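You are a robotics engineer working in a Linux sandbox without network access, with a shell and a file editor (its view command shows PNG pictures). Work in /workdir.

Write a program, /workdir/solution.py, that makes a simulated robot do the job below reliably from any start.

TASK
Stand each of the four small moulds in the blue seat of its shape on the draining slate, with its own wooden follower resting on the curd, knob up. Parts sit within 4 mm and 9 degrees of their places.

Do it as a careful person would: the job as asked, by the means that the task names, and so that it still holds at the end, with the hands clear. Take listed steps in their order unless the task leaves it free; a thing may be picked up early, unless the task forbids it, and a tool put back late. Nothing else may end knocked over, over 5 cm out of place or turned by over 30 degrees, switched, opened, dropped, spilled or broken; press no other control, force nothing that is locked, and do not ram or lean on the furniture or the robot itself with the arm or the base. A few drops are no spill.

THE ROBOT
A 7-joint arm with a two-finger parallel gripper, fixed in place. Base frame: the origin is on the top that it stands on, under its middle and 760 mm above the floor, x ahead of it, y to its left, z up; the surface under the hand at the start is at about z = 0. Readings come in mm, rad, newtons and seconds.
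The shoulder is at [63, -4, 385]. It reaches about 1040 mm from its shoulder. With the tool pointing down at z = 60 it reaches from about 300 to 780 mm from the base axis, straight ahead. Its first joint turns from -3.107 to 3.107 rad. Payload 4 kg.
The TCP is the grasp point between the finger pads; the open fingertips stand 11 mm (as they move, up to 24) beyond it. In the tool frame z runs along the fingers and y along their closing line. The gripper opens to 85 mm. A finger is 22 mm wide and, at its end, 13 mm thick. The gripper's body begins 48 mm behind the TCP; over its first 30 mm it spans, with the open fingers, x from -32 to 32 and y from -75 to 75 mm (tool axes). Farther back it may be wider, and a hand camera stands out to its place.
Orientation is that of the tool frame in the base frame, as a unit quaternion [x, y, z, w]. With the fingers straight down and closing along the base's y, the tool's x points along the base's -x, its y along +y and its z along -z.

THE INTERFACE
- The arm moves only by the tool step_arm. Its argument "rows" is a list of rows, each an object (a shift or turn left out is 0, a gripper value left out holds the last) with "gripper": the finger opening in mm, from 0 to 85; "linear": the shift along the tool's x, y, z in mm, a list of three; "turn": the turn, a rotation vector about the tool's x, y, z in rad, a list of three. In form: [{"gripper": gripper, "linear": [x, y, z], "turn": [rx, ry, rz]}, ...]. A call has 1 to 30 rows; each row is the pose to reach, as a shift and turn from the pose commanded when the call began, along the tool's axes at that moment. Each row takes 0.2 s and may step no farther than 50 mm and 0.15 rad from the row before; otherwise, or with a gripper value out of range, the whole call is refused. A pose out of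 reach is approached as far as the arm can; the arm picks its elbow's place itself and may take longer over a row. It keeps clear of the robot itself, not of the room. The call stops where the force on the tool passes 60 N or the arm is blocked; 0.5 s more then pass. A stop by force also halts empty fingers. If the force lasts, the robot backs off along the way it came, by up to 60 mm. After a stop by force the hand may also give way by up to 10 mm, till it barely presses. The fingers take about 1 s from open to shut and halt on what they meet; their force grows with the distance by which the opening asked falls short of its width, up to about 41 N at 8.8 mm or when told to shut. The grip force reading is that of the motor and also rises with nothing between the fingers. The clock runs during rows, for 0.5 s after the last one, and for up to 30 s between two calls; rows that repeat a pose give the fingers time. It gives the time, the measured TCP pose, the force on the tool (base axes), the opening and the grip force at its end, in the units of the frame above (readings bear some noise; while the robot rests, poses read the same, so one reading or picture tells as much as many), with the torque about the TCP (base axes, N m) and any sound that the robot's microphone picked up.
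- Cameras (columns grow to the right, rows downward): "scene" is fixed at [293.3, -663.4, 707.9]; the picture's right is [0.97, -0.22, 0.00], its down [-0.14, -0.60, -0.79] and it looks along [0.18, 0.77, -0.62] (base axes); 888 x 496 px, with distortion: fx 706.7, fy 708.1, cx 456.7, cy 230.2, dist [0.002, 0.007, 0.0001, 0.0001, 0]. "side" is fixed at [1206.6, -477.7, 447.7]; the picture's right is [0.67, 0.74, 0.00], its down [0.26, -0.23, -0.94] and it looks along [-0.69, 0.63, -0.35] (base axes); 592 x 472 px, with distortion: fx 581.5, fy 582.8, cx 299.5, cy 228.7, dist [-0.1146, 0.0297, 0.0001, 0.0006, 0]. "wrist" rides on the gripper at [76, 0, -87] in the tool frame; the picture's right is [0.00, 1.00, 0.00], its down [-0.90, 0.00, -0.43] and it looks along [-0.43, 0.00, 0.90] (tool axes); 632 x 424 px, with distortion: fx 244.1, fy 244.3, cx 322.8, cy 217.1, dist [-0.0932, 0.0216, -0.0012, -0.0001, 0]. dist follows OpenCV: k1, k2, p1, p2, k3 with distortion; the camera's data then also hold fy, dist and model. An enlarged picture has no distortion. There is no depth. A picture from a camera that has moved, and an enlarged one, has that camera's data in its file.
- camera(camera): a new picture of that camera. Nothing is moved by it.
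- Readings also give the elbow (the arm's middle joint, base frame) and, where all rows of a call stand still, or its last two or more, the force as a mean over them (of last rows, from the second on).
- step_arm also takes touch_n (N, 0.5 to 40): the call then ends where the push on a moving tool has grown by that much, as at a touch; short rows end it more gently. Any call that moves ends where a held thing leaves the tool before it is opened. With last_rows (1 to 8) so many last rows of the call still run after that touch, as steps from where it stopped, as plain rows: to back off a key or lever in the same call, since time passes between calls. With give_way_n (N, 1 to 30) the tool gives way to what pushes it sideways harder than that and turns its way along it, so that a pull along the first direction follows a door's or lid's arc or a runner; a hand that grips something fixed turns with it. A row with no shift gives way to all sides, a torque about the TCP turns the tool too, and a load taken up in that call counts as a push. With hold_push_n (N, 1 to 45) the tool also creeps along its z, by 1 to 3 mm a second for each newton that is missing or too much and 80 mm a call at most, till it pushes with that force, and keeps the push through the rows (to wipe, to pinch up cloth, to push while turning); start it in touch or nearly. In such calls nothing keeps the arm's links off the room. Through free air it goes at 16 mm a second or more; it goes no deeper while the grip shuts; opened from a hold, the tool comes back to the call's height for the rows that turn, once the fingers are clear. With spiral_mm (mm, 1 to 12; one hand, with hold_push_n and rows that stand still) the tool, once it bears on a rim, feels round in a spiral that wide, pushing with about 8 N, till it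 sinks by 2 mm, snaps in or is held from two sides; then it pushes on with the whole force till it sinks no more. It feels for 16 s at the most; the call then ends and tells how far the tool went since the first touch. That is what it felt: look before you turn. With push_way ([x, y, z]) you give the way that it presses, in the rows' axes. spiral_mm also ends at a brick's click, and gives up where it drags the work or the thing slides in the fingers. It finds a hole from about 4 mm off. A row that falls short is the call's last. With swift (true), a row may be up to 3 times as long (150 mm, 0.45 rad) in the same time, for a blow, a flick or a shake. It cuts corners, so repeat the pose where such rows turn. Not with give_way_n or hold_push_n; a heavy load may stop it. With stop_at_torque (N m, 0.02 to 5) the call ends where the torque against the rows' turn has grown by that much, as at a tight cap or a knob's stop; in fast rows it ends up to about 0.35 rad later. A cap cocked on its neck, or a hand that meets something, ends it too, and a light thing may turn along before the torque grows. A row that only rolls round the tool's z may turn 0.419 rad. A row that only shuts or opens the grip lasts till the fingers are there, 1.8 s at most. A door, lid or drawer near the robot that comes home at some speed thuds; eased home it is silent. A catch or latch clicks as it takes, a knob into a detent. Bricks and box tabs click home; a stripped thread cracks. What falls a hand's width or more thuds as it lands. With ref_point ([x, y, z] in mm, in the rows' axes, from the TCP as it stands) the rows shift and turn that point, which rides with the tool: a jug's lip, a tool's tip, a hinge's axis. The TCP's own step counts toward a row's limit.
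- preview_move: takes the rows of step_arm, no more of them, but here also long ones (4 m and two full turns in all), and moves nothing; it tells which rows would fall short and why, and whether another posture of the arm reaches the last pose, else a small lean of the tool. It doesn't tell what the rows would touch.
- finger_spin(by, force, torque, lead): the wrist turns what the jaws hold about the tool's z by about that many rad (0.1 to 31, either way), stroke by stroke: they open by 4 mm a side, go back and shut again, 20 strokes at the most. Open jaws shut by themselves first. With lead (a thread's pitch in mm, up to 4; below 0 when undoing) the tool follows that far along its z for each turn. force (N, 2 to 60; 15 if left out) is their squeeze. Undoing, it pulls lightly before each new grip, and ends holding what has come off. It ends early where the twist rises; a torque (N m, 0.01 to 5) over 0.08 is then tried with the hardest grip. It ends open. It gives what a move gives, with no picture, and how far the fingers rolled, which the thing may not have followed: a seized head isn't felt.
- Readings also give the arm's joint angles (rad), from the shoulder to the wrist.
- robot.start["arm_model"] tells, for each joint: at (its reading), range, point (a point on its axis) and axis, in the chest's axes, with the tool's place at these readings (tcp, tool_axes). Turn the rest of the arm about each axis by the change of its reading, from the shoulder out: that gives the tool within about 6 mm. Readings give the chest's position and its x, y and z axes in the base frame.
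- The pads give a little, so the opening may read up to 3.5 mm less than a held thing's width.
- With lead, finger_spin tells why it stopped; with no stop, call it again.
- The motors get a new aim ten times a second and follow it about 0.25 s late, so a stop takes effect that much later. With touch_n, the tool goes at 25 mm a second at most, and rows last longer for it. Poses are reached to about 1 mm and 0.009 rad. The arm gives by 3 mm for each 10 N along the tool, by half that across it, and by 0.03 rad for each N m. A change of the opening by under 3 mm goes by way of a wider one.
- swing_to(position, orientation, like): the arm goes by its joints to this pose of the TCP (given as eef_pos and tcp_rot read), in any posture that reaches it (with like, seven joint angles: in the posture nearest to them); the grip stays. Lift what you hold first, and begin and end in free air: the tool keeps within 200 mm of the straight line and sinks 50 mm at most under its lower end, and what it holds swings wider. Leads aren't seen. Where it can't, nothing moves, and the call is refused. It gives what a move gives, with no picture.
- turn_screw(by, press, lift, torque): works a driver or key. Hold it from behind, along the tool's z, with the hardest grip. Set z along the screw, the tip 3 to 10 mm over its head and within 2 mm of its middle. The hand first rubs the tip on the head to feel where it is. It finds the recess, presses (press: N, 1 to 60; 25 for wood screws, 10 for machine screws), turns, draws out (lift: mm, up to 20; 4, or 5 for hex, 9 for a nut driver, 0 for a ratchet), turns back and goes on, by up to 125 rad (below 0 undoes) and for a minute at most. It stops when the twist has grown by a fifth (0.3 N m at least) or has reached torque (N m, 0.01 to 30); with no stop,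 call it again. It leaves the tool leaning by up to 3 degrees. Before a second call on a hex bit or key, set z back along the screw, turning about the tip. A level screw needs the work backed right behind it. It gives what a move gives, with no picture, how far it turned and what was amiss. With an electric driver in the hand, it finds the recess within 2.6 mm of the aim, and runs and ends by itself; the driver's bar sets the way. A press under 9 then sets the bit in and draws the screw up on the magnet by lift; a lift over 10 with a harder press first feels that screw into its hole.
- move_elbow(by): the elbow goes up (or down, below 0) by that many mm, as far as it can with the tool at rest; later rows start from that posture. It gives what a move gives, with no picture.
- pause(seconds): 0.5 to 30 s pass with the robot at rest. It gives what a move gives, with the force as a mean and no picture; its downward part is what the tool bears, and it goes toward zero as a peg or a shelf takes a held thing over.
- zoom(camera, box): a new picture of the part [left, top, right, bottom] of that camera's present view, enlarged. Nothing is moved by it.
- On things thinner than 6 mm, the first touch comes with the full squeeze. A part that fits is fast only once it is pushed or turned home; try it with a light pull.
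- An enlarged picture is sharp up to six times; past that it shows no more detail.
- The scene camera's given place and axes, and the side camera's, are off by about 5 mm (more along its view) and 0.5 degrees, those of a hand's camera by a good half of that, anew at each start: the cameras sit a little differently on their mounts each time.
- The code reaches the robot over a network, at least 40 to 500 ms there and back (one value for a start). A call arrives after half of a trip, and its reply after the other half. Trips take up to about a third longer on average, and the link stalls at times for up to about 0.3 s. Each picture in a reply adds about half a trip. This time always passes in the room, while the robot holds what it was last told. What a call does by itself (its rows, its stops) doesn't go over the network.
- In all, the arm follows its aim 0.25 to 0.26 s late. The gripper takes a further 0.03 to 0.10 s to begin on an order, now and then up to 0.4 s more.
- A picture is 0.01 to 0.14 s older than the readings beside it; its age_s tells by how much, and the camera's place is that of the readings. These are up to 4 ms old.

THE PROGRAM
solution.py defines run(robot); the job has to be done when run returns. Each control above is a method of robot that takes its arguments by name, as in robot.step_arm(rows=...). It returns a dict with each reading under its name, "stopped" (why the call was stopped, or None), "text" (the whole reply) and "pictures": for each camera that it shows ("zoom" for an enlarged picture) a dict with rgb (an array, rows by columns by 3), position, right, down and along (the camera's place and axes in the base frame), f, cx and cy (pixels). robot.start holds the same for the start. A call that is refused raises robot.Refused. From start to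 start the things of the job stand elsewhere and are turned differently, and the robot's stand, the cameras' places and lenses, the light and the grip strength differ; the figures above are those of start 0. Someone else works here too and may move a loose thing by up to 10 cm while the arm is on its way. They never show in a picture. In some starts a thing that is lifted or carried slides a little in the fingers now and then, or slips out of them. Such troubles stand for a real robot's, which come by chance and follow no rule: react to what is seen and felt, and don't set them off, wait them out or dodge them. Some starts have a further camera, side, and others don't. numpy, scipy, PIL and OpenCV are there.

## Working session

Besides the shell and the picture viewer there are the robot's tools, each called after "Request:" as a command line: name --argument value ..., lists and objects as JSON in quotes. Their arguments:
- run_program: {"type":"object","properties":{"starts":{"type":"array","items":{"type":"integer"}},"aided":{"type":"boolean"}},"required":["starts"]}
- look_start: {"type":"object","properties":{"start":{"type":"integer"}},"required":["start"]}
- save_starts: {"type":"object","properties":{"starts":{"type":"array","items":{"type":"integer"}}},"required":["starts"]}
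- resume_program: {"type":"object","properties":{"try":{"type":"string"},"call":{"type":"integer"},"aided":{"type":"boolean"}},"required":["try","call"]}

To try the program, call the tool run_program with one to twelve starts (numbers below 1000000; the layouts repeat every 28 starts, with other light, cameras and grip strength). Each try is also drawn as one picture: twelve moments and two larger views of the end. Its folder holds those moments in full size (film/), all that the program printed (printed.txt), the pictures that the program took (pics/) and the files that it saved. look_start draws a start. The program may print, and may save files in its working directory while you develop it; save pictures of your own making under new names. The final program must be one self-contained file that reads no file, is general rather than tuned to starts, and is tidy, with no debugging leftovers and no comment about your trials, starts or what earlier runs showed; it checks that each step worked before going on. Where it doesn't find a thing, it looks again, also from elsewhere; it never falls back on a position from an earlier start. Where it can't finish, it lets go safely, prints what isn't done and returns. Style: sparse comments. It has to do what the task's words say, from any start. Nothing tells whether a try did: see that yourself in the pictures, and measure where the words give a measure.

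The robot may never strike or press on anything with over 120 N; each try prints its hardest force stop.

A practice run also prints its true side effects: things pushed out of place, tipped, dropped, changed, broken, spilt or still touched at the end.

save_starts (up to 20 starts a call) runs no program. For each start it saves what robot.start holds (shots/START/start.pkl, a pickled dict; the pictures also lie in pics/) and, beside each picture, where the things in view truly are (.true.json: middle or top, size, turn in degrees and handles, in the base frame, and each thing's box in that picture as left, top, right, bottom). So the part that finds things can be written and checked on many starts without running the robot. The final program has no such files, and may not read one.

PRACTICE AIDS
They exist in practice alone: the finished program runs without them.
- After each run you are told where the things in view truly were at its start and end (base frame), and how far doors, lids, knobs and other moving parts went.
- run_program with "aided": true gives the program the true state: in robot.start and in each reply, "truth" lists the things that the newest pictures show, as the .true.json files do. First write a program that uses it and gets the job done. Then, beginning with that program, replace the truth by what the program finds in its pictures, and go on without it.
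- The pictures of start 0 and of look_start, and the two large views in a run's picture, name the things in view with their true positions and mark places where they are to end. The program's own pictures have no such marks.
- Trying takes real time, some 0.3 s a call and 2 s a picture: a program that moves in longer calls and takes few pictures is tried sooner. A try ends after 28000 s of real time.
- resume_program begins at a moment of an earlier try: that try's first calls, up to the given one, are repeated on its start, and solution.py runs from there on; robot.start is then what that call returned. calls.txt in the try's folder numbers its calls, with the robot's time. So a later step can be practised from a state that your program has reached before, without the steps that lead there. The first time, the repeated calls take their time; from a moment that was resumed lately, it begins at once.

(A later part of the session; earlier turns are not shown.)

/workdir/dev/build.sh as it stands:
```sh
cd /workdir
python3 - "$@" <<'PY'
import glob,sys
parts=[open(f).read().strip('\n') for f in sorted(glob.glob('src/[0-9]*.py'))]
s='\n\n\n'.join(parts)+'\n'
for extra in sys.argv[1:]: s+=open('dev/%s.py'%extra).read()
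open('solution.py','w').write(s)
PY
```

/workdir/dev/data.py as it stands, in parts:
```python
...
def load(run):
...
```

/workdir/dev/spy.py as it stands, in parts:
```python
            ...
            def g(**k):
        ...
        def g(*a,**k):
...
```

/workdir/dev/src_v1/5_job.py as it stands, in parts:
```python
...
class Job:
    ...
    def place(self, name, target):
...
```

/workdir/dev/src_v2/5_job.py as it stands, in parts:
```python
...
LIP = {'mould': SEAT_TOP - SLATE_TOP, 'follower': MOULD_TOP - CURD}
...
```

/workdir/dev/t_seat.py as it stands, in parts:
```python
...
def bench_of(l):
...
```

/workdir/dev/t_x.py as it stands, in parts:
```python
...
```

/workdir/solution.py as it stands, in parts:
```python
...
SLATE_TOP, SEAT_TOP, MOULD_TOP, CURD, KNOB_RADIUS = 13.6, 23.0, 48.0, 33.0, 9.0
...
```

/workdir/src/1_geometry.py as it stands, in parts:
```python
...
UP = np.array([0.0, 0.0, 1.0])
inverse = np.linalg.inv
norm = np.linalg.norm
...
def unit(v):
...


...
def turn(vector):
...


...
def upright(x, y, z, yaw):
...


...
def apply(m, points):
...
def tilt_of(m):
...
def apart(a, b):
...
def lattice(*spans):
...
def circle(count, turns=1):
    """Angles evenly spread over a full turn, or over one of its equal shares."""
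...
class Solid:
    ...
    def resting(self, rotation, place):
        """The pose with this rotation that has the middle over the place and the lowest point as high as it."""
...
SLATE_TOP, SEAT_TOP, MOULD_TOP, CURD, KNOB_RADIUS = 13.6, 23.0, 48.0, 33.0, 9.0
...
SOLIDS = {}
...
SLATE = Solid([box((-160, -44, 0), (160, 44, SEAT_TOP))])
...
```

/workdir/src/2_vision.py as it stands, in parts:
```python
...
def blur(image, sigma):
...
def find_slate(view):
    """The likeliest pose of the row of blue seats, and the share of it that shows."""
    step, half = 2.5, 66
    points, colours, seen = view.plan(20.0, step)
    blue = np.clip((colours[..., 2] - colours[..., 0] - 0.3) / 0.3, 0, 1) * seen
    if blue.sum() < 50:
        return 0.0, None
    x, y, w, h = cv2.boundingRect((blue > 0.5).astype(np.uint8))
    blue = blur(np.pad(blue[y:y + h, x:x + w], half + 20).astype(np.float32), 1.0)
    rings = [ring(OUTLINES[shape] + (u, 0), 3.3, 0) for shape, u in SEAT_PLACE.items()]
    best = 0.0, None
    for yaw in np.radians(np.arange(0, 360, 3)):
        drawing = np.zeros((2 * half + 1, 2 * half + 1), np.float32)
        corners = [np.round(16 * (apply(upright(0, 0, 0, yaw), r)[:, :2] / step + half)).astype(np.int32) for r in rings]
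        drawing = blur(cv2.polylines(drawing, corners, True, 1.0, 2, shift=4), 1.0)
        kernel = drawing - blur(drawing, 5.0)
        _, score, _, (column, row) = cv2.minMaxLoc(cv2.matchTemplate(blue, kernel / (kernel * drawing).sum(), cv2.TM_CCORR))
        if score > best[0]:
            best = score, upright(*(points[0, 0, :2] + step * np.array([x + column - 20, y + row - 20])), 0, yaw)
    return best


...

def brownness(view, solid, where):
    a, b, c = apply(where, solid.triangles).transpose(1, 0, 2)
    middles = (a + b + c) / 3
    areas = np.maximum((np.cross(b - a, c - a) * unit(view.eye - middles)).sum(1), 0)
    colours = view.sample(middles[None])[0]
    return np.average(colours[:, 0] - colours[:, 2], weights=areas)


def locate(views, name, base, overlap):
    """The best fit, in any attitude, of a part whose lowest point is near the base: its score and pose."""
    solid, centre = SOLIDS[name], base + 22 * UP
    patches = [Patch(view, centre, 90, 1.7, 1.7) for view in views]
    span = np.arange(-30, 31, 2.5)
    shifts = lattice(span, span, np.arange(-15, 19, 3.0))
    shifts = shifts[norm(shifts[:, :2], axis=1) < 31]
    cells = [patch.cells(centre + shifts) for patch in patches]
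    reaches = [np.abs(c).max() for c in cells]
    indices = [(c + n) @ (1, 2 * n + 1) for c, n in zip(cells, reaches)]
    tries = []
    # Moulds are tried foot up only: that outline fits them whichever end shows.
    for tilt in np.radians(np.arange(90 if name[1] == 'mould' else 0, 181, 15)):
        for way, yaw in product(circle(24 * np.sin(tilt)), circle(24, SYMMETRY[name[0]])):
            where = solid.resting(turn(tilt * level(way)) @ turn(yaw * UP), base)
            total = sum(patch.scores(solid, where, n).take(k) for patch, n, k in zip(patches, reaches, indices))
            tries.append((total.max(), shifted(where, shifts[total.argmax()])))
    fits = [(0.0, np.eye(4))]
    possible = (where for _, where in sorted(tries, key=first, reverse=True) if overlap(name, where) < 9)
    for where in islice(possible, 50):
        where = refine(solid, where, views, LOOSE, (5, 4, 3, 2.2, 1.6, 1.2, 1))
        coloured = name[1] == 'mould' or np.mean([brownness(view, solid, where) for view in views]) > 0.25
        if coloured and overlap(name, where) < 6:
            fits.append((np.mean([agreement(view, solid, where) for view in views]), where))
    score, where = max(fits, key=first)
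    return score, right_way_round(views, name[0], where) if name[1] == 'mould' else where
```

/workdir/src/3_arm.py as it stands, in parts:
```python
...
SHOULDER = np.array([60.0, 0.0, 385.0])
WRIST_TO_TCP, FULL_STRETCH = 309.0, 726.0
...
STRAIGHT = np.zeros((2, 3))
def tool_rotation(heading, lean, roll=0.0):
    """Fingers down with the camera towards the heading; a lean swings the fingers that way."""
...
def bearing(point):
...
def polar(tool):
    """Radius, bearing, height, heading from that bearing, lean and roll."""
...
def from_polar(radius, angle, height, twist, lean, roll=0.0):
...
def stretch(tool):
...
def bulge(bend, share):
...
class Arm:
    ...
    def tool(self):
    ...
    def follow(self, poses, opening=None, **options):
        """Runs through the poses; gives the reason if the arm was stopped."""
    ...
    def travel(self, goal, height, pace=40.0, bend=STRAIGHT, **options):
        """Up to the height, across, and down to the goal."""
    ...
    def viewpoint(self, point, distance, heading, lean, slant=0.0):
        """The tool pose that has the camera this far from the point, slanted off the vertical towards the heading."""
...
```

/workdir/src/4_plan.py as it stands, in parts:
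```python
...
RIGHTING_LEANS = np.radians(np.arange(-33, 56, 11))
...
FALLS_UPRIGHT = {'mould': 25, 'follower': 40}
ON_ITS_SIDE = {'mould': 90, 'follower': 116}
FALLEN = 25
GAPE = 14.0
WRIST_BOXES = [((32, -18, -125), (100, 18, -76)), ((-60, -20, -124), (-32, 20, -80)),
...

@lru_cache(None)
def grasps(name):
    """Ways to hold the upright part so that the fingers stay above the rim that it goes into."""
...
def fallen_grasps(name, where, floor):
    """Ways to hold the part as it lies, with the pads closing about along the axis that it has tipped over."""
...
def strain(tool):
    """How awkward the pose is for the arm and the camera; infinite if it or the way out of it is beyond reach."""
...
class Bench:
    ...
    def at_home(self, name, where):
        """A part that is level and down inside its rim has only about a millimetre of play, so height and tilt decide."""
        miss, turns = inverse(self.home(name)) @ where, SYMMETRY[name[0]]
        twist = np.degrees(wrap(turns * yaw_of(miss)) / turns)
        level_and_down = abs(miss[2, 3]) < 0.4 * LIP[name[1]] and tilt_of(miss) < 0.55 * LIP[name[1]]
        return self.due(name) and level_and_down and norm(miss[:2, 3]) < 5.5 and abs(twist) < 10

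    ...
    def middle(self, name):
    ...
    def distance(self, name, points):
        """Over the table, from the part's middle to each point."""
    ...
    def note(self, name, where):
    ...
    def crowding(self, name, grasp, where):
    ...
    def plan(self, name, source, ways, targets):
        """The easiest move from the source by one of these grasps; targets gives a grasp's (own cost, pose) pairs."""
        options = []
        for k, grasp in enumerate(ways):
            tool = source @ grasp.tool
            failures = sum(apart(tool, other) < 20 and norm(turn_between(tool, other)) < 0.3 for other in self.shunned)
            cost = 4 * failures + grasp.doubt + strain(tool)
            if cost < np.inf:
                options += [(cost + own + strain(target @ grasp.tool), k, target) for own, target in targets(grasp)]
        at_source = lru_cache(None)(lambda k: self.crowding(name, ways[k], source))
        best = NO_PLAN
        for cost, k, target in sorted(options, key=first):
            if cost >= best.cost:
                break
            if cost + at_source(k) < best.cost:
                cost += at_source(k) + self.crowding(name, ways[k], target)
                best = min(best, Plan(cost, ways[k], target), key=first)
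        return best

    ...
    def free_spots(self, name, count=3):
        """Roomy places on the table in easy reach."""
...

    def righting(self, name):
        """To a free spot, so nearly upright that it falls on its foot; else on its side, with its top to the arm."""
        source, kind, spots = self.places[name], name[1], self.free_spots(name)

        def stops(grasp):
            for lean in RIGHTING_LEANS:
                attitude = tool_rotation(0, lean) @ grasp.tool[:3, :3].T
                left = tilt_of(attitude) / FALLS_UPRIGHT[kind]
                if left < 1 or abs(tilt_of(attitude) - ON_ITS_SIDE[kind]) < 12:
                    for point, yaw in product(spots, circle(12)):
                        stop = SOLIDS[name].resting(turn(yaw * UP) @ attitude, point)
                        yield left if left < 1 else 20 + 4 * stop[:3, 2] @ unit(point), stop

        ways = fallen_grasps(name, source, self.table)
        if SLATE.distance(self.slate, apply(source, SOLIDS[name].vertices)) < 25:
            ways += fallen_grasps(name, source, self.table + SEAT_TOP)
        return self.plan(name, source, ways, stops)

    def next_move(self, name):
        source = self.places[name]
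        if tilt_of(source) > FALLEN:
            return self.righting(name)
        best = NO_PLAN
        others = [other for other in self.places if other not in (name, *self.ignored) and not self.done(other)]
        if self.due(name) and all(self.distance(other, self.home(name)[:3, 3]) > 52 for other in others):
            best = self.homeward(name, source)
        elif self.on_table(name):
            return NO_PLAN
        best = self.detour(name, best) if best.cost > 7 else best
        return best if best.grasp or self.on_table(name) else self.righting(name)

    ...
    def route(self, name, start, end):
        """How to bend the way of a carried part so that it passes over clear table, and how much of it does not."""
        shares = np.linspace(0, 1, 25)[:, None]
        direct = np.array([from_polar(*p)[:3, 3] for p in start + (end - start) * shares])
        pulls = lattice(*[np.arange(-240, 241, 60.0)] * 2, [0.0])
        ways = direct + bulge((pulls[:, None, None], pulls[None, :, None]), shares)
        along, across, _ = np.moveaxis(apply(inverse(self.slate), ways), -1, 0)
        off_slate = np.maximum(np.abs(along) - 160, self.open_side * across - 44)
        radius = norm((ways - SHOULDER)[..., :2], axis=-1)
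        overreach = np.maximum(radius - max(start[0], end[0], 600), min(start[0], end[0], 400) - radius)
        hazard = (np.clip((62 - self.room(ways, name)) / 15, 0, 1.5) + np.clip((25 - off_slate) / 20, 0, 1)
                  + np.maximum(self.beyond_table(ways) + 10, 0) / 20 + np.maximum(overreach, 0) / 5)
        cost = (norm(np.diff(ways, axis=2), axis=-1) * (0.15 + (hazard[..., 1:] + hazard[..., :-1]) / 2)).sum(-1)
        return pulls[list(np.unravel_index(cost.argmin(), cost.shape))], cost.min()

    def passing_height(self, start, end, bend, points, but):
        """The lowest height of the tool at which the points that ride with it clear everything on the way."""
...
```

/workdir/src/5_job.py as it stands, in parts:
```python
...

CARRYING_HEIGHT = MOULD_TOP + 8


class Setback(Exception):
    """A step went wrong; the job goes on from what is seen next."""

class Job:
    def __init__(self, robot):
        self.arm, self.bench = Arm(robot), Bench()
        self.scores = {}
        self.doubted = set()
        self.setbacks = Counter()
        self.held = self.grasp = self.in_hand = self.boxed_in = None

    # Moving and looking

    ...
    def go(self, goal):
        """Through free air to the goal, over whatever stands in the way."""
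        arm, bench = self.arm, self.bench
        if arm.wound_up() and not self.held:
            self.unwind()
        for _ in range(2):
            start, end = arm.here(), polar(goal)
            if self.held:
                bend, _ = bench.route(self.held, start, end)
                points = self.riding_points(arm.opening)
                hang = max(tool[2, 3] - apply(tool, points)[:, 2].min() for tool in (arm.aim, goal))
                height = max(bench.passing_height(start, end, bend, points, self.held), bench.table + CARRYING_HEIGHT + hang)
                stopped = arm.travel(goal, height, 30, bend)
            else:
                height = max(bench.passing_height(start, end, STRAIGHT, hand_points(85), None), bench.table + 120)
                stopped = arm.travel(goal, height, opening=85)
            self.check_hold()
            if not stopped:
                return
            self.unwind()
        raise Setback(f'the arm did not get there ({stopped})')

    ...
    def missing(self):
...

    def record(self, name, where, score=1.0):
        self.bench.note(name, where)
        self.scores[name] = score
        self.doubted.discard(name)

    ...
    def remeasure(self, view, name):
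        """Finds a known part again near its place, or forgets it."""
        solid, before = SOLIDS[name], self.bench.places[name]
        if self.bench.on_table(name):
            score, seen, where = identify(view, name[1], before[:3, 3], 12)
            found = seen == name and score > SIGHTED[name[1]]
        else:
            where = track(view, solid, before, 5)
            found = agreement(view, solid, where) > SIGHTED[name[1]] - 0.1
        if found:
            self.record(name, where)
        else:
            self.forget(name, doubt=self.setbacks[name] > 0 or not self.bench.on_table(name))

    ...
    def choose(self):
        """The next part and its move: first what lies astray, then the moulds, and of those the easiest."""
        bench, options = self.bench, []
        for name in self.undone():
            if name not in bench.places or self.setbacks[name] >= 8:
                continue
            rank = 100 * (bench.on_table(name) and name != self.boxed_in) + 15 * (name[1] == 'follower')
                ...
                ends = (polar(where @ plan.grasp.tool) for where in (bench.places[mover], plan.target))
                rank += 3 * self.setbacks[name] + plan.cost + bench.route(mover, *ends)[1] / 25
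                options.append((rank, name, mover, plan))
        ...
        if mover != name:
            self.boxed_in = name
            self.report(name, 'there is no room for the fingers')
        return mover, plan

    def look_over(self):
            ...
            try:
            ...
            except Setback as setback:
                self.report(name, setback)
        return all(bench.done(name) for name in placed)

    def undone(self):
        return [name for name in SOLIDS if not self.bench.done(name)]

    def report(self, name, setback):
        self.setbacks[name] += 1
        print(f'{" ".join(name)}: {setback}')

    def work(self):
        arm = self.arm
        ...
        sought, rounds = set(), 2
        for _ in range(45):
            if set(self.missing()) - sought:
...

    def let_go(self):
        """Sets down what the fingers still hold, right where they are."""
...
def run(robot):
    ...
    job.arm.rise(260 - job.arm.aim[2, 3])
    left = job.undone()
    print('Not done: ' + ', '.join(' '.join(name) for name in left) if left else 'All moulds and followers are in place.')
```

```bash
cd /workdir && cp -r src dev/src_v3 && python3 - <<'EOF'
import re
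p='src/4_plan.py'; s=open(p).read()
old=s[s.index("    def righting(self, name):"):s.index("    def next_move(self, name):")]
new='''    def righting(self, name):
        """To a free spot, so nearly upright that it falls on its foot; else on its side, where that can follow."""
        solid, source, spots = SOLIDS[name], self.places[name], self.free_spots(name, 5)
        steepest, sideways = FALLS_UPRIGHT[name[1]], ON_ITS_SIDE[name[1]]

        @lru_cache(None)
        def onward(spot, heading):
            where = solid.resting(turn(heading * UP) @ turn((0, np.radians(sideways), 0)), spots[spot])
            ways = [g for g in fallen_grasps(name, where, self.table) if min(map(tilt_of, attitudes(g))) < steepest]
            costs = ((g.doubt + strain(where @ g.tool), g) for g in ways)
            return min((cost + self.crowding(name, g, where) for cost, g in costs if cost < np.inf), default=np.inf)

        def stops(grasp):
            for attitude in attitudes(grasp):
                tilt, own_heading = tilt_of(attitude), np.arctan2(attitude[1, 2], attitude[0, 2])
                if tilt < steepest or abs(tilt - sideways) < 12:
                    for spot, heading in product(range(len(spots)), circle(12)):
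                        stop = solid.resting(turn((heading - own_heading) * UP) @ attitude, spots[spot])
                        yield tilt / steepest if tilt < steepest else 20 + 2 * onward(spot, heading), stop

        ways = fallen_grasps(name, source, self.table)
        if SLATE.distance(self.slate, apply(source, solid.vertices)) < 25:
            ways += fallen_grasps(name, source, self.table + SEAT_TOP)
        return self.plan(name, source, ways, stops)

'''
s=s.replace(old,new)
s=s.replace('''@lru_cache(None)
def hand_points''','''def attitudes(grasp):
    """The rotations that leaning the hand can give to a part held so."""
    return [tool_rotation(0, lean) @ grasp.tool[:3, :3].T for lean in RIGHTING_LEANS]


@lru_cache(None)
def hand_points''')
old=s[s.index("        direct = np.array([from_polar(*p)[:3, 3]"):s.index("        hazard = (np.clip((62")]
new='''        direct = np.array([from_polar(*p) for p in start + (end - start) * shares])
        pulls = lattice(*[np.arange(-240, 241, 60.0)] * 2, [0.0])
        ways = direct[:, :3, 3] + bulge((pulls[:, None, None], pulls[None, :, None]), shares)
        along, across, _ = np.moveaxis(apply(inverse(self.slate), ways), -1, 0)
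        off_slate = np.maximum(np.abs(along) - 160, self.open_side * across - 44)
        reach, ends = norm(ways - WRIST_TO_TCP * direct[:, :3, 2] - SHOULDER, axis=-1), [*map(stretch, direct[[0, -1]])]
        overreach = np.maximum(reach - max(*ends, 620), min(*ends, 380) - reach)
'''
s=s.replace(old,new)
open(p,'w').write(s)
EOF
sh dev/build.sh && cd dev && cat > t_r.py <<'EOF'
from t_seat import *
import time
np.set_printoptions(suppress=True,linewidth=200)
for d in sorted(glob.glob('/workdir/runs/01[2-6]_start*')):
    L=pickle.load(open(d+'/log.pkl','rb')); seen=[]
    for l in L:
        if l['tag']!='review' or 'feet' not in l: continue
        for name,w in l['places'].items():
            if tilt_of(w)>FALLEN and not any(n==name and apart(w,x)<30 and abs(tilt_of(w)-tilt_of(x))<10 for n,x in seen):
                seen.append((name,w)); b=bench_of(l); chain=[]; t0=time.process_time()
                for k in range(4):
                    p=b.righting(name)
                    if not p.grasp: chain.append('none'); break
                    chain.append('%.0f>%.0f (%.1f, w%.0f, %s)'%(tilt_of(b.places[name]),tilt_of(p.target),p.cost,p.grasp.width,p.target[:2,3].round()))
                    if tilt_of(p.target)<FALLS_UPRIGHT[name[1]]: break
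                    z=p.target[:3,2]; ax=unit(np.cross(UP,z)); R=turn(np.radians(ON_ITS_SIDE[name[1]]-tilt_of(p.target))*ax)@p.target[:3,:3]
                    b.note(name,SOLIDS[name].resting(R,np.r_[apply(p.target,SOLIDS[name].middle)[:2],b.table]))
                print(d[-11:],'%.0f'%l['t'],name,w[:2,3].round(),chain,'cpu %.1f'%(time.process_time()-t0))
EOF
python3 t_r.py
```

```text
/012_start0 160 ('triangle', 'mould') [686. -12.] ['137>97 (25.1, w50, [606.  49.])', '90>24 (3.9, w50, [669.   9.])'] cpu 4.6
/012_start0 223 ('triangle', 'mould') [560.   9.] ['90>24 (7.3, w54, [640. 108.])'] cpu 2.2
/012_start0 312 ('square', 'mould') [633. -82.] ['180>92 (29.1, w51, [648.  21.])', '90>24 (4.3, w51, [712.  10.])'] cpu 5.2
012_start12 179 ('square', 'mould') [573. -62.] ['179>92 (28.0, w51, [609.   3.])', '90>24 (4.0, w51, [622.  10.])'] cpu 5.8
/012_start2 180 ('round', 'mould') [560. 160.] ['178>102 (26.4, w56, [405. 426.])', '90>24 (5.0, w56, [535. 457.])'] cpu 9.1
/012_start2 245 ('round', 'mould') [392. 461.] ['90>24 (4.9, w56, [400. 459.])'] cpu 5.2
/012_start2 351 ('triangle', 'mould') [521. 301.] ['89>23 (7.6, w54, [655. 195.])'] cpu 2.1
/012_start2 492 ('heart', 'mould') [329. 473.] ['180>92 (26.9, w53, [373. 456.])', '90>24 (4.0, w53, [343. 502.])'] cpu 5.7
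/012_start2 574 ('heart', 'mould') [351. 483.] ['90>24 (6.8, w57, [328. 514.])'] cpu 2.6
/012_start2 650 ('heart', 'mould') [287. 468.] ['179>92 (27.7, w56, [378. 456.])', '90>24 (6.0, w56, [348. 500.])'] cpu 4.6
/012_start2 890 ('triangle', 'mould') [659. 195.] ['none'] cpu 2.1
/012_start2 970 ('triangle', 'mould') [606. 281.] ['91>25 (9.4, w54, [405. 444.])'] cpu 2.2
/012_start2 1182 ('square', 'follower') [448. 272.] ['171>127 (30.3, w43, [404. 473.])', '116>39 (7.3, w43, [384. 476.])'] cpu 7.4
/012_start2 1390 ('triangle', 'follower') [505. 231.] ['176>125 (31.9, w41, [394. 449.])', '116>39 (6.9, w18, [341. 498.])'] cpu 7.9
/012_start2 1635 ('heart', 'follower') [792.  88.] ['none'] cpu 0.0
/012_start5 120 ('triangle', 'mould') [473. 478.] ['90>24 (9.1, w54, [624. 225.])'] cpu 1.9
/012_start5 212 ('triangle', 'mould') [624. 222.] ['180>92 (30.1, w50, [562. 262.])', '90>24 (4.0, w50, [620. 221.])'] cpu 3.4
/012_start5 285 ('triangle', 'mould') [578. 258.] ['none'] cpu 1.3
/012_start5 346 ('square', 'mould') [429. 255.] ['94>94 (28.6, w53, [660. 171.])', '90>24 (4.9, w51, [660. 185.])'] cpu 1.8
/012_start5 398 ('heart', 'mould') [518. 356.] ['91>25 (6.0, w53, [567. 382.])'] cpu 2.3
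/012_start5 443 ('heart', 'mould') [551. 388.] ['91>25 (4.8, w53, [426. 460.])'] cpu 2.1
/012_start5 833 ('heart', 'mould') [565. 367.] ['180>92 (29.3, w53, [662. 171.])', '90>24 (6.9, w53, [522. 427.])'] cpu 4.9
/012_start5 879 ('round', 'mould') [625. 194.] ['151>102 (25.4, w56, [385. 453.])', '90>24 (6.2, w56, [395. 465.])'] cpu 5.5
/012_start5 928 ('round', 'mould') [397. 447.] ['90>24 (4.5, w56, [395. 465.])'] cpu 2.4
013_start18 284 ('round', 'follower') [560. 157.] ['171>124 (32.1, w47, [398. 451.])', '116>39 (6.8, w18, [439. 474.])'] cpu 15.6
/013_start3 456 ('square', 'follower') [ 271. -472.] ['168>124 (30.5, w43, [ 449. -443.])', '116>39 (7.2, w43, [ 381. -356.])'] cpu 7.7
014_start13 265 ('heart', 'mould') [419. -87.] ['89>23 (7.4, w57, [728. -37.])'] cpu 2.2
014_start13 460 ('triangle', 'follower') [ 609. -150.] ['28>28 (0.7, w18, [628. -14.])'] cpu 5.0
014_start14 604 ('heart', 'follower') [869. -85.] ['27>6 (5.7, w18, [551.  -2.])'] cpu 4.6
/014_start6 602 ('heart', 'follower') [ 863. -137.] ['none'] cpu 3.1
/014_start9 1015 ('triangle', 'follower') [ 721. -148.] ['none'] cpu 3.7
/016_start0 289 ('heart', 'mould') [838. -23.] ['90>24 (8.8, w53, [694.  71.])'] cpu 2.2
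/016_start1 148 ('heart', 'mould') [668. 132.] ['27>5 (0.6, w53, [522. 327.])'] cpu 2.6
/016_start1 670 ('triangle', 'follower') [685. 331.] ['105>39 (8.8, w18, [375. 471.])'] cpu 2.8
016_start12 328 ('triangle', 'mould') [436. 125.] ['90>24 (9.2, w54, [607.  69.])'] cpu 2.2
016_start25 319 ('square', 'mould') [390. 487.] ['90>24 (4.7, w51, [385. 532.])'] cpu 2.8
016_start25 356 ('square', 'mould') [482. 504.] ['90>24 (4.9, w51, [370. 488.])'] cpu 2.5
016_start25 536 ('round', 'follower') [582. 211.] ['144>124 (28.2, w47, [398. 451.])', '116>39 (6.8, w18, [439. 474.])'] cpu 11.3
016_start25 587 ('round', 'follower') [450. 411.] ['119>31 (9.1, w18, [441. 475.])'] cpu 5.4
016_start25 690 ('heart', 'follower') [712. 198.] ['115>115 (27.0, w49, [631. 324.])', '116>39 (10.1, w49, [475. 384.])'] cpu 6.2
016_start25 757 ('heart', 'follower') [557. 338.] ['115>126 (26.7, w49, [570. 399.])', '116>39 (8.6, w18, [475. 384.])'] cpu 7.4
016_start25 2890 ('heart', 'follower') [497. 306.] ['176>122 (30.5, w49, [467. 383.])', '116>39 (6.4, w49, [541. 390.])'] cpu 7.6
016_start27 353 ('heart', 'follower') [711.  98.] ['108>120 (36.6, w45, [419. 419.])', '116>39 (7.8, w18, [439. 472.])'] cpu 8.6
016_start27 420 ('heart', 'follower') [491. 387.] ['108>109 (27.8, w45, [503. 451.])', '116>39 (8.6, w45, [397. 461.])'] cpu 8.9
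/016_start5 112 ('triangle', 'mould') [565. 427.] ['90>101 (25.0, w54, [562. 263.])', '90>24 (7.8, w54, [618. 221.])'] cpu 2.6
/016_start5 186 ('triangle', 'mould') [578. 306.] ['90>24 (9.5, w54, [618. 229.])'] cpu 2.1
/016_start5 394 ('round', 'mould') [597. 182.] ['35>13 (0.9, w56, [565. 282.])'] cpu 6.4
```

```bash
cd /workdir && python3 - <<'EOF'
p='src/5_job.py'; s=open(p).read()
s=s.replace("CARRYING_HEIGHT = MOULD_TOP + 8\n","CARRYING_HEIGHT = MOULD_TOP + 8\nATTEMPTS = 12\n")
s=s.replace("self.setbacks = Counter()","self.attempts = Counter()")
s=s.replace("doubt=self.setbacks[name] > 0","doubt=self.attempts[name] > 0")
s=s.replace("self.setbacks[name] >= 8","self.attempts[name] >= ATTEMPTS")
s=s.replace("3 * self.setbacks[name]","3 * self.attempts[name]")
s=s.replace('''            self.boxed_in = name
            self.report(name, 'there is no room for the fingers')
''','''            self.boxed_in = name
            self.attempts[name] += 1
            report(name, 'there is no room for the fingers')
''')
s=s.replace('''    def report(self, name, setback):
        self.setbacks[name] += 1
        print(f'{" ".join(name)}: {setback}')

''','')
s=s.replace("self.report(","report(")
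s=s.replace('''class Job:
''','''def report(name, setback):
    print(f'{" ".join(name)}: {setback}')


class Job:
''')
s=s.replace("for _ in range(45):","for _ in range(ATTEMPTS * len(SOLIDS)):")
s=s.replace('''                    report(name, setback)
                    self.let_go()
''','''                    report(name, setback)
                    self.let_go()
                self.attempts[name] += 1
''')
open(p,'w').write(s)
p='src/4_plan.py'; s=open(p).read()
s=s.replace("FALLEN = 25\n","LEVEL = {'mould': 5.2, 'follower': 8.2}\nFALLEN = 25\n")
s=s.replace("tilt_of(miss) < 0.55 * LIP[name[1]]","tilt_of(miss) < LEVEL[name[1]]")
open(p,'w').write(s)
EOF
cat dev/build.sh; sh dev/build.sh; awk 'length>120{print FILENAME":"FNR": "$0}' src/*.py; python3 -m pyflakes solution.py; python3 - <<'EOF'
import re,ast
s=open('/workdir/solution.py').read()
t=ast.parse(s)
names=set()
for n in ast.walk(t):
    if isinstance(n,(ast.FunctionDef,ast.ClassDef)): names.add(n.name)
    if isinstance(n,ast.Name) and isinstance(n.ctx,ast.Store): names.add(n.id)
    if isinstance(n,ast.alias): names.add(n.asname or n.name)
    if isinstance(n,ast.Attribute) and isinstance(n.ctx,ast.Store): names.add(n.attr)
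    if isinstance(n,ast.arg): names.add(n.arg)
print([n for n in names if len(re.findall(r'\b'+re.escape(n)+r'\b',s))<2])
EOF
```

```text
cd /workdir
python3 - "$@" <<'PY'
import glob,sys
parts=[open(f).read().strip('\n') for f in sorted(glob.glob('src/[0-9]*.py'))]
s='\n\n\n'.join(parts)+'\n'
for extra in sys.argv[1:]: s+=open('dev/%s.py'%extra).read()
open('solution.py','w').write(s)
PY
src/2_vision.py:190:     """How well the picture bears the pose out. A mould's edges can pass for a follower's, but not its knob or colour."""
src/2_vision.py:270:         corners = [np.round(16 * (apply(upright(0, 0, 0, yaw), r)[:, :2] / step + half)).astype(np.int32) for r in rings]
src/2_vision.py:273:         _, score, _, (column, row) = cv2.minMaxLoc(cv2.matchTemplate(blue, kernel / (kernel * drawing).sum(), cv2.TM_CCORR))
src/4_plan.py:125:         """A part that is level and down inside its rim has only about a millimetre of play, so height and tilt decide."""
src/5_job.py:42:                 height = max(bench.passing_height(start, end, bend, points, self.held), bench.table + CARRYING_HEIGHT + hang)
src/5_job.py:70:         for lean, slant, turned in product((0.35, 0.5, 0.2, 0.65), np.arange(-0.6, 0.3, 0.15), (0, 0.8, -0.8, 1.6, -1.6)):
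src/5_job.py:158:         return [p for _, p in sorted(((norm(p - bench.middle(name)) + 15 * k, p) for k, p in enumerate(points)), key=first)]
src/5_job.py:165:         points += [np.r_[bench.middle(name)[:2], bench.table + 20] for name in self.missing() if name in bench.last_seen]
src/5_job.py:446:     print('Not done: ' + ', '.join(' '.join(name) for name in left) if left else 'All moulds and followers are in place.')
['run']
python3.13: No module named pyflakes
```

```bash
cd /workdir && python3 - <<'EOF'
def sub(p,*pairs):
    s=open(p).read()
    for a,b in pairs:
        assert s.count(a)==1,(p,a,s.count(a))
        s=s.replace(a,b)
    open(p,'w').write(s)
sub('src/2_vision.py',
('''"""How well the picture bears the pose out. A mould's edges can pass for a follower's, but not its knob or colour."""''',
 '''"""How well the picture bears the pose out. A follower has to show its knob and its colour as well."""'''),
('''        drawing = np.zeros((2 * half + 1, 2 * half + 1), np.float32)
        corners = [np.round(16 * (apply(upright(0, 0, 0, yaw), r)[:, :2] / step + half)).astype(np.int32) for r in rings]
        drawing = blur(cv2.polylines(drawing, corners, True, 1.0, 2, shift=4), 1.0)
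        kernel = drawing - blur(drawing, 5.0)
        _, score, _, (column, row) = cv2.minMaxLoc(cv2.matchTemplate(blue, kernel / (kernel * drawing).sum(), cv2.TM_CCORR))
''','''        drawing = np.zeros((2 * half + 1, 2 * half + 1), np.float32)
        corners = [np.round(16 * ((r @ turn(-yaw * UP))[:, :2] / step + half)).astype(np.int32) for r in rings]
        drawing = blur(cv2.polylines(drawing, corners, True, 1.0, 2, shift=4), 1.0)
        kernel = drawing - blur(drawing, 5.0)
        kernel /= (kernel * drawing).sum()
        _, score, _, (column, row) = cv2.minMaxLoc(cv2.matchTemplate(blue, kernel, cv2.TM_CCORR))
'''),
('''def brownness(view, solid, where):
''','''def redness(view, solid, where):
    """How much redder than blue the body's faces look."""
'''),
("np.mean([brownness(","np.mean([redness("),
)
sub('src/4_plan.py',
('''"""A part that is level and down inside its rim has only about a millimetre of play, so height and tilt decide."""''',
 '''"""Down inside its rim a part has only about a millimetre of play, so height and tilt decide."""'''),
('''        reach, ends = norm(ways - WRIST_TO_TCP * direct[:, :3, 2] - SHOULDER, axis=-1), [*map(stretch, direct[[0, -1]])]
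''','''        reach = norm(ways - WRIST_TO_TCP * direct[:, :3, 2] - SHOULDER, axis=-1)
        ends = stretch(direct[0]), stretch(direct[-1])
'''))
sub('src/5_job.py',
('''                height = max(bench.passing_height(start, end, bend, points, self.held), bench.table + CARRYING_HEIGHT + hang)
                stopped = arm.travel(goal, height, 30, bend)
''','''                height = bench.passing_height(start, end, bend, points, self.held)
                stopped = arm.travel(goal, max(height, bench.table + CARRYING_HEIGHT + hang), 30, bend)
'''),
('''                height = max(bench.passing_height(start, end, STRAIGHT, hand_points(85), None), bench.table + 120)
                stopped = arm.travel(goal, height, opening=85)
''','''                height = bench.passing_height(start, end, STRAIGHT, hand_points(85), None)
                stopped = arm.travel(goal, max(height, bench.table + 120), opening=85)
'''),
('''        options = []
        for lean, slant, turned in product((0.35, 0.5, 0.2, 0.65), np.arange(-0.6, 0.3, 0.15), (0, 0.8, -0.8, 1.6, -1.6)):
            tool = self.arm.viewpoint(point, distance, bearing(point) + twist + turned, lean, slant)
            if 330 < stretch(tool) < 685 and polar(tool)[0] > 200 and abs(polar(tool)[3]) < 2.3:
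                options.append((abs(lean - 0.35) + 2 * abs(slant) + 0.3 * abs(turned), tool))
        if not options:
            raise Setback('no viewpoint is in reach')
        return min(options, key=first)[1]
''','''        options, leans, slants = [], (0.35, 0.5, 0.2, 0.65), np.arange(-0.6, 0.3, 0.15)
        for lean, slant, turned in product(leans, slants, (0, 0.8, -0.8, 1.6, -1.6)):
            tool = self.arm.viewpoint(point, distance, bearing(point) + twist + turned, lean, slant)
            radius, _, _, wound, _, _ = polar(tool)
            beyond_ease = max(330 - stretch(tool), stretch(tool) - 685, 200 - radius, 100 * (abs(wound) - 2.3), 0)
            options.append((beyond_ease + abs(lean - 0.35) + 2 * abs(slant) + 0.3 * abs(turned), tool))
        return min(options, key=first)[1]
'''),
('''        return [p for _, p in sorted(((norm(p - bench.middle(name)) + 15 * k, p) for k, p in enumerate(points)), key=first)]
''','''        order = np.argsort([norm(p - bench.middle(name)) + 15 * rank for rank, p in enumerate(points)])
        return [points[k] for k in order]
'''),
('''        points += [np.r_[bench.middle(name)[:2], bench.table + 20] for name in self.missing() if name in bench.last_seen]
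        tried = {name: [] for name in SOLIDS}
        for _ in range(14):
            lost = [name for name in self.missing() if name in bench.last_seen]
            if not self.missing():
                break
''','''        points += [np.r_[bench.middle(name)[:2], bench.table + 20] for name in self.lost()]
        tried = {name: [] for name in SOLIDS}
        for _ in range(14):
            if not self.missing():
                break
            lost = self.lost()
'''),
('''    def record(self, name, where, score=1.0):
''','''    def lost(self):
        return [name for name in self.missing() if name in self.bench.last_seen]

    def record(self, name, where, score=1.0):
'''),
('''    left = job.undone()
    print('Not done: ' + ', '.join(' '.join(name) for name in left) if left else 'All moulds and followers are in place.')
''','''    left = ', '.join(' '.join(name) for name in job.undone())
    print(f'Not done: {left}' if left else 'All moulds and followers are in place.')
'''))
EOF
awk 'length>120{print FILENAME":"FNR": "$0}' src/*.py; sh dev/build.sh spy drops; python3 -c "import solution"
```

```text
(no output)
```

Request:
run_program --starts '[25,27,0,6,9,13]' --aided true

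```text
start 25: the program ran to its end; ended at 1832 s after 537 calls; force stops 0; side effects: follower heart on the floor; picture: runs/017_start25/film.png
truly, at the start (base frame, mm): heart mould middle [664.0, 195.0, 24.0], turned 119.0 degrees; heart follower middle [546.0, 436.0, 20.0], turned -40.0 degrees; round mould middle [442.0, 454.0, 24.0], turned -34.0 degrees; round follower middle [780.0, 163.0, 20.0], turned -5.0 degrees; triangle mould middle [596.0, 267.0, 24.0], turned 44.0 degrees; triangle follower middle [702.0, 312.0, 20.0], turned 177.0 degrees; square mould middle [357.0, 582.0, 24.0], turned 109.0 degrees; square follower middle [387.0, 377.0, 20.0], turned 23.0 degrees; draining slate middle [532.0, 186.0, 12.0], turned 135.0 degrees; measuring jug middle [544.0, -50.0, 73.0], turned -25.0 degrees; kitchen scale tare button middle [397.0, 177.0, 19.0], slid to -0.0 (shut 0.0, open 2.0); kitchen scale middle [375.0, 78.0, 9.0], turned 135.0 degrees; wooden board middle [215.0, 220.0, 15.0], turned 151.0 degrees; ricotta basket middle [435.0, -180.0, 36.0], turned 135.0 degrees; ladle middle [746.0, -202.0, 44.0], turned 137.0 degrees; dial thermometer middle [280.0, -204.0, 6.0], turned -125.0 degrees
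truly, at the end (base frame, mm): heart mould middle [618.0, 104.0, 38.0], turned 135.0 degrees; heart follower middle [778.0, 371.0, -743.0], turned -44.0 degrees; round mould middle [560.0, 159.0, 38.0], turned -96.0 degrees; round follower middle [560.0, 158.0, 67.0], turned 10.0 degrees; triangle mould middle [502.0, 218.0, 38.0], turned 16.0 degrees; triangle follower middle [500.0, 211.0, 67.0], turned 137.0 degrees; square mould middle [449.0, 270.0, 38.0], turned 45.0 degrees; square follower middle [449.0, 270.0, 67.0], turned 45.0 degrees; measuring jug middle [544.0, -50.0, 73.0], turned -25.0 degrees; draining slate middle [532.0, 186.0, 12.0], turned 135.0 degrees; kitchen scale tare button middle [397.0, 177.0, 19.0], slid to -0.0 (shut 0.0, open 2.0); kitchen scale middle [375.0, 78.0, 9.0], turned 135.0 degrees; ladle middle [746.0, -202.0, 44.0], turned 137.0 degrees; ricotta basket middle [435.0, -180.0, 36.0], turned 135.0 degrees; dial thermometer middle [280.0, -204.0, 6.0], turned -125.0 degrees; wooden board middle [215.0, 220.0, 15.0], turned 151.0 degrees
truly, parts that move: kitchen scale tare button slides from 0 (shut) to 2 (open) mm: -0 at the start, -0 to -0 on the way, -0 at the end
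heart mould: it slipped out of the fingers
square mould: it slipped out of the fingers
round follower: it slipped out of the fingers
heart follower: it slipped out of the fingers
Not done: heart follower

start 27: the program ran to its end; ended at 559 s after 261 calls; force stops 0; side effects: none; picture: runs/017_start27/film.png
truly, at the start (base frame, mm): heart mould middle [714.0, 170.0, 24.0], turned 165.0 degrees; heart follower middle [292.0, 509.0, 20.0], turned 87.0 degrees; round mould middle [384.0, 418.0, 24.0], turned 80.0 degrees; round follower middle [514.0, 394.0, 20.0], turned 139.0 degrees; triangle mould middle [603.0, 256.0, 24.0], turned 116.0 degrees; triangle follower middle [595.0, 413.0, 20.0], turned -139.0 degrees; square mould middle [488.0, 493.0, 24.0], turned 90.0 degrees; square follower middle [541.0, 307.0, 20.0], turned -54.0 degrees; measuring jug middle [544.0, -50.0, 73.0], turned -25.0 degrees; ricotta basket middle [435.0, -180.0, 36.0], turned 135.0 degrees; ladle middle [746.0, -202.0, 44.0], turned 137.0 degrees; colander middle [552.0, -368.0, 63.0], turned 155.0 degrees; dial thermometer middle [280.0, -204.0, 6.0], turned -125.0 degrees; ricotta basket middle [346.0, -276.0, 36.0], turned 152.0 degrees; kitchen scale middle [375.0, 78.0, 9.0], turned 135.0 degrees; draining slate middle [532.0, 186.0, 12.0], turned 135.0 degrees
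truly, at the end (base frame, mm): heart mould middle [618.0, 105.0, 38.0], turned 135.0 degrees; heart follower middle [618.0, 105.0, 67.0], turned 135.0 degrees; round mould middle [560.0, 158.0, 38.0], turned 27.0 degrees; round follower middle [560.0, 158.0, 67.0], turned 119.0 degrees; triangle mould middle [501.0, 211.0, 38.0], turned 136.0 degrees; triangle follower middle [501.0, 211.0, 67.0], turned 136.0 degrees; square mould middle [449.0, 270.0, 38.0], turned 45.0 degrees; square follower middle [450.0, 271.0, 67.0], turned -44.0 degrees; measuring jug middle [544.0, -50.0, 73.0], turned -25.0 degrees; draining slate middle [532.0, 186.0, 12.0], turned 135.0 degrees; kitchen scale tare button middle [397.0, 177.0, 19.0], slid to -0.0 (shut 0.0, open 2.0); kitchen scale middle [375.0, 78.0, 9.0], turned 135.0 degrees; ladle middle [746.0, -202.0, 44.0], turned 137.0 degrees; ricotta basket middle [435.0, -180.0, 36.0], turned 135.0 degrees; dial thermometer middle [280.0, -204.0, 6.0], turned -125.0 degrees; wooden board middle [215.0, 220.0, 15.0], turned 151.0 degrees
truly, parts that move: kitchen scale tare button slides from 0 (shut) to 2 (open) mm: -0 at the start, -0 to -0 on the way, -0 at the end
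square mould: it slipped out of the fingers
triangle follower: it slipped out of the fingers
heart follower: it slipped out of the fingers
All moulds and followers are in place.

start 0: the program ran to its end; ended at 1122 s after 457 calls; force stops 0; side effects: none; picture: runs/017_start0/film.png
truly, at the start (base frame, mm): heart mould middle [373.0, -14.0, 24.0], turned 96.0 degrees; heart follower middle [347.0, 113.0, 20.0], turned -21.0 degrees; round mould middle [478.0, 12.0, 24.0], turned 180.0 degrees; round follower middle [891.0, 106.0, 20.0], turned 100.0 degrees; triangle mould middle [642.0, 18.0, 24.0], turned 68.0 degrees; triangle follower middle [499.0, -69.0, 20.0], turned 25.0 degrees; square mould middle [769.0, 28.0, 24.0], turned -124.0 degrees; square follower middle [534.0, 91.0, 20.0], turned 40.0 degrees; kitchen scale tare button middle [655.0, -194.0, 19.0], slid to -0.0 (shut 0.0, open 2.0); draining slate middle [745.0, -92.0, 12.0], turned 180.0 degrees; wooden board middle [496.0, -292.0, 15.0], turned -164.0 degrees
truly, at the end (base frame, mm): heart mould middle [863.0, -89.0, 38.0], turned 180.0 degrees; heart follower middle [554.0, -3.0, 12.0], turned 71.0 degrees; round mould middle [785.0, -93.0, 38.0], turned -180.0 degrees; round follower middle [785.0, -93.0, 67.0], turned 92.0 degrees; triangle mould middle [702.0, -91.0, 38.0], turned 60.0 degrees; triangle follower middle [703.0, -90.0, 67.0], turned 61.0 degrees; square mould middle [627.0, -92.0, 38.0], turned -180.0 degrees; square follower middle [627.0, -92.0, 67.0], turned 0.0 degrees; kitchen scale tare button middle [655.0, -194.0, 19.0], slid to -0.0 (shut 0.0, open 2.0); draining slate middle [745.0, -92.0, 12.0], turned 180.0 degrees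; kitchen scale middle [710.0, -280.0, 9.0], turned 180.0 degrees; measuring jug middle [920.0, -250.0, 73.0], turned 20.0 degrees; wooden board middle [496.0, -292.0, 15.0], turned -164.0 degrees
truly, parts that move: kitchen scale tare button slides from 0 (shut) to 2 (open) mm: -0 at the start, -0 to -0 on the way, -0 at the end
square mould: it slipped out of the fingers
heart mould: it slipped out of the fingers
heart mould: it slipped out of the fingers
heart follower: it slipped out of the fingers
heart follower: it slipped out of the fingers
heart follower: there is no room for the fingers
Not done: heart follower

start 6: the program ran to its end; ended at 483 s after 250 calls; force stops 0; side effects: none; picture: runs/017_start6/film.png
truly, at the start (base frame, mm): heart mould middle [713.0, -32.0, 24.0], turned 158.0 degrees; heart follower middle [496.0, -15.0, 20.0], turned -136.0 degrees; round mould middle [382.0, -114.0, 24.0], turned 82.0 degrees; round follower middle [535.0, 70.0, 20.0], turned -9.0 degrees; triangle mould middle [827.0, -13.0, 24.0], turned 130.0 degrees; triangle follower middle [612.0, 31.0, 20.0], turned 144.0 degrees; square mould middle [507.0, -98.0, 24.0], turned -3.0 degrees; square follower middle [367.0, -9.0, 20.0], turned -84.0 degrees; kitchen scale tare button middle [655.0, -244.0, 19.0], slid to -0.0 (shut 0.0, open 2.0); wooden board middle [497.0, -342.0, 15.0], turned -164.0 degrees; draining slate middle [745.0, -142.0, 12.0], turned -180.0 degrees; kitchen scale middle [710.0, -330.0, 9.0], turned 180.0 degrees
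truly, at the end (base frame, mm): heart mould middle [864.0, -140.0, 38.0], turned -179.0 degrees; heart follower middle [865.0, -140.0, 67.0], turned -179.0 degrees; round mould middle [785.0, -142.0, 38.0], turned 162.0 degrees; round follower middle [786.0, -142.0, 67.0], turned 1.0 degrees; triangle mould middle [702.0, -140.0, 38.0], turned 60.0 degrees; triangle follower middle [707.0, -147.0, 67.0], turned -180.0 degrees; square mould middle [626.0, -142.0, 38.0], turned 90.0 degrees; square follower middle [626.0, -142.0, 67.0], turned -90.0 degrees; kitchen scale tare button middle [655.0, -244.0, 19.0], slid to -0.0 (shut 0.0, open 2.0); draining slate middle [745.0, -142.0, 12.0], turned -180.0 degrees; kitchen scale middle [710.0, -330.0, 9.0], turned 180.0 degrees; measuring jug middle [920.0, -300.0, 73.0], turned 20.0 degrees; wooden board middle [497.0, -342.0, 15.0], turned -164.0 degrees
truly, parts that move: kitchen scale tare button slides from 0 (shut) to 2 (open) mm: -0 at the start, -0 to -0 on the way, -0 at the end
square mould: it slipped out of the fingers
heart mould: it slipped out of the fingers
All moulds and followers are in place.

start 9: the program ran to its end; ended at 679 s after 313 calls; force stops 0; side effects: none; picture: runs/017_start9/film.png
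truly, at the start (base frame, mm): heart mould middle [511.0, 29.0, 24.0], turned 4.0 degrees; heart follower middle [497.0, -119.0, 20.0], turned -56.0 degrees; round mould middle [361.0, 63.0, 24.0], turned -15.0 degrees; round follower middle [751.0, 77.0, 20.0], turned -176.0 degrees; triangle mould middle [747.0, -38.0, 24.0], turned -102.0 degrees; triangle follower middle [900.0, -21.0, 20.0], turned 170.0 degrees; square mould middle [622.0, -36.0, 24.0], turned -159.0 degrees; square follower middle [666.0, 42.0, 20.0], turned 7.0 degrees; kitchen scale tare button middle [655.0, -244.0, 19.0], slid to -0.0 (shut 0.0, open 2.0); draining slate middle [745.0, -142.0, 12.0], turned -180.0 degrees; wooden board middle [497.0, -342.0, 15.0], turned -164.0 degrees; kitchen scale middle [710.0, -330.0, 9.0], turned 180.0 degrees
truly, at the end (base frame, mm): heart mould middle [863.0, -139.0, 38.0], turned 179.0 degrees; heart follower middle [864.0, -138.0, 67.0], turned 179.0 degrees; round mould middle [785.0, -143.0, 38.0], turned 17.0 degrees; round follower middle [785.0, -143.0, 67.0], turned 176.0 degrees; triangle mould middle [706.0, -146.0, 38.0], turned -180.0 degrees; triangle follower middle [706.0, -146.0, 67.0], turned -179.0 degrees; square mould middle [627.0, -142.0, 38.0], turned 179.0 degrees; square follower middle [626.0, -143.0, 67.0], turned -1.0 degrees; kitchen scale tare button middle [655.0, -244.0, 19.0], slid to -0.0 (shut 0.0, open 2.0); draining slate middle [745.0, -142.0, 12.0], turned 180.0 degrees; kitchen scale middle [710.0, -330.0, 9.0], turned 180.0 degrees; measuring jug middle [920.0, -300.0, 73.0], turned 20.0 degrees; wooden board middle [497.0, -342.0, 15.0], turned -164.0 degrees
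truly, parts that move: kitchen scale tare button slides from 0 (shut) to 2 (open) mm: -0 at the start, -0 to -0 on the way, -0 at the end
triangle mould: it slipped out of the fingers
round mould: it slipped out of the fingers
heart mould: it slipped out of the fingers
heart mould: it slipped out of the fingers
square follower: it slipped out of the fingers
round follower: it slipped out of the fingers
heart follower: it slipped out of the fingers
All moulds and followers are in place.

start 13: the program ran to its end; ended at 653 s after 285 calls; force stops 0; side effects: none; picture: runs/017_start13/film.png
truly, at the start (base frame, mm): heart mould middle [429.0, -115.0, 24.0], turned 8.0 degrees; heart follower middle [461.0, 61.0, 20.0], turned 42.0 degrees; round mould middle [328.0, -17.0, 24.0], turned 101.0 degrees; round follower middle [721.0, 63.0, 20.0], turned -33.0 degrees; triangle mould middle [711.0, -30.0, 24.0], turned 2.0 degrees; triangle follower middle [602.0, 42.0, 20.0], turned -123.0 degrees; square mould middle [523.0, -36.0, 24.0], turned -174.0 degrees; square follower middle [446.0, -31.0, 20.0], turned -121.0 degrees; wooden board middle [396.0, -342.0, 15.0], turned -164.0 degrees; dough scraper middle [218.0, -461.0, 9.0], turned 177.0 degrees; kitchen scale tare button middle [555.0, -244.0, 19.0], slid to -0.0 (shut 0.0, open 2.0); paper cup of salt middle [103.0, -331.0, 40.0], turned -80.0 degrees; kitchen scale middle [610.0, -330.0, 9.0], turned 180.0 degrees; dough scraper middle [176.0, -477.0, 6.0], turned -1.0 degrees; draining slate middle [645.0, -142.0, 12.0], turned 180.0 degrees
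truly, at the end (base frame, mm): heart mould middle [764.0, -140.0, 38.0], turned -179.0 degrees; heart follower middle [764.0, -140.0, 67.0], turned -177.0 degrees; round mould middle [684.0, -142.0, 38.0], turned 126.0 degrees; round follower middle [685.0, -142.0, 67.0], turned -53.0 degrees; triangle mould middle [609.0, -141.0, 38.0], turned -60.0 degrees; triangle follower middle [605.0, -147.0, 67.0], turned 180.0 degrees; square mould middle [527.0, -142.0, 38.0], turned -90.0 degrees; square follower middle [528.0, -142.0, 67.0], turned -91.0 degrees; draining slate middle [645.0, -142.0, 12.0], turned 180.0 degrees; kitchen scale tare button middle [555.0, -244.0, 19.0], slid to -0.0 (shut 0.0, open 2.0); kitchen scale middle [610.0, -330.0, 9.0], turned 180.0 degrees; measuring jug middle [820.0, -300.0, 73.0], turned 20.0 degrees; wooden board middle [396.0, -342.0, 15.0], turned -164.0 degrees
truly, parts that move: kitchen scale tare button slides from 0 (shut) to 2 (open) mm: -0 at the start, -0 to -0 on the way, -0 at the end
square mould: it is not where it was
triangle mould: it slipped out of the fingers
round mould: it slipped out of the fingers
triangle mould: there is no room for the fingers
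triangle mould: it slipped out of the fingers
triangle mould: it slipped out of the fingers
All moulds and followers are in place.
```

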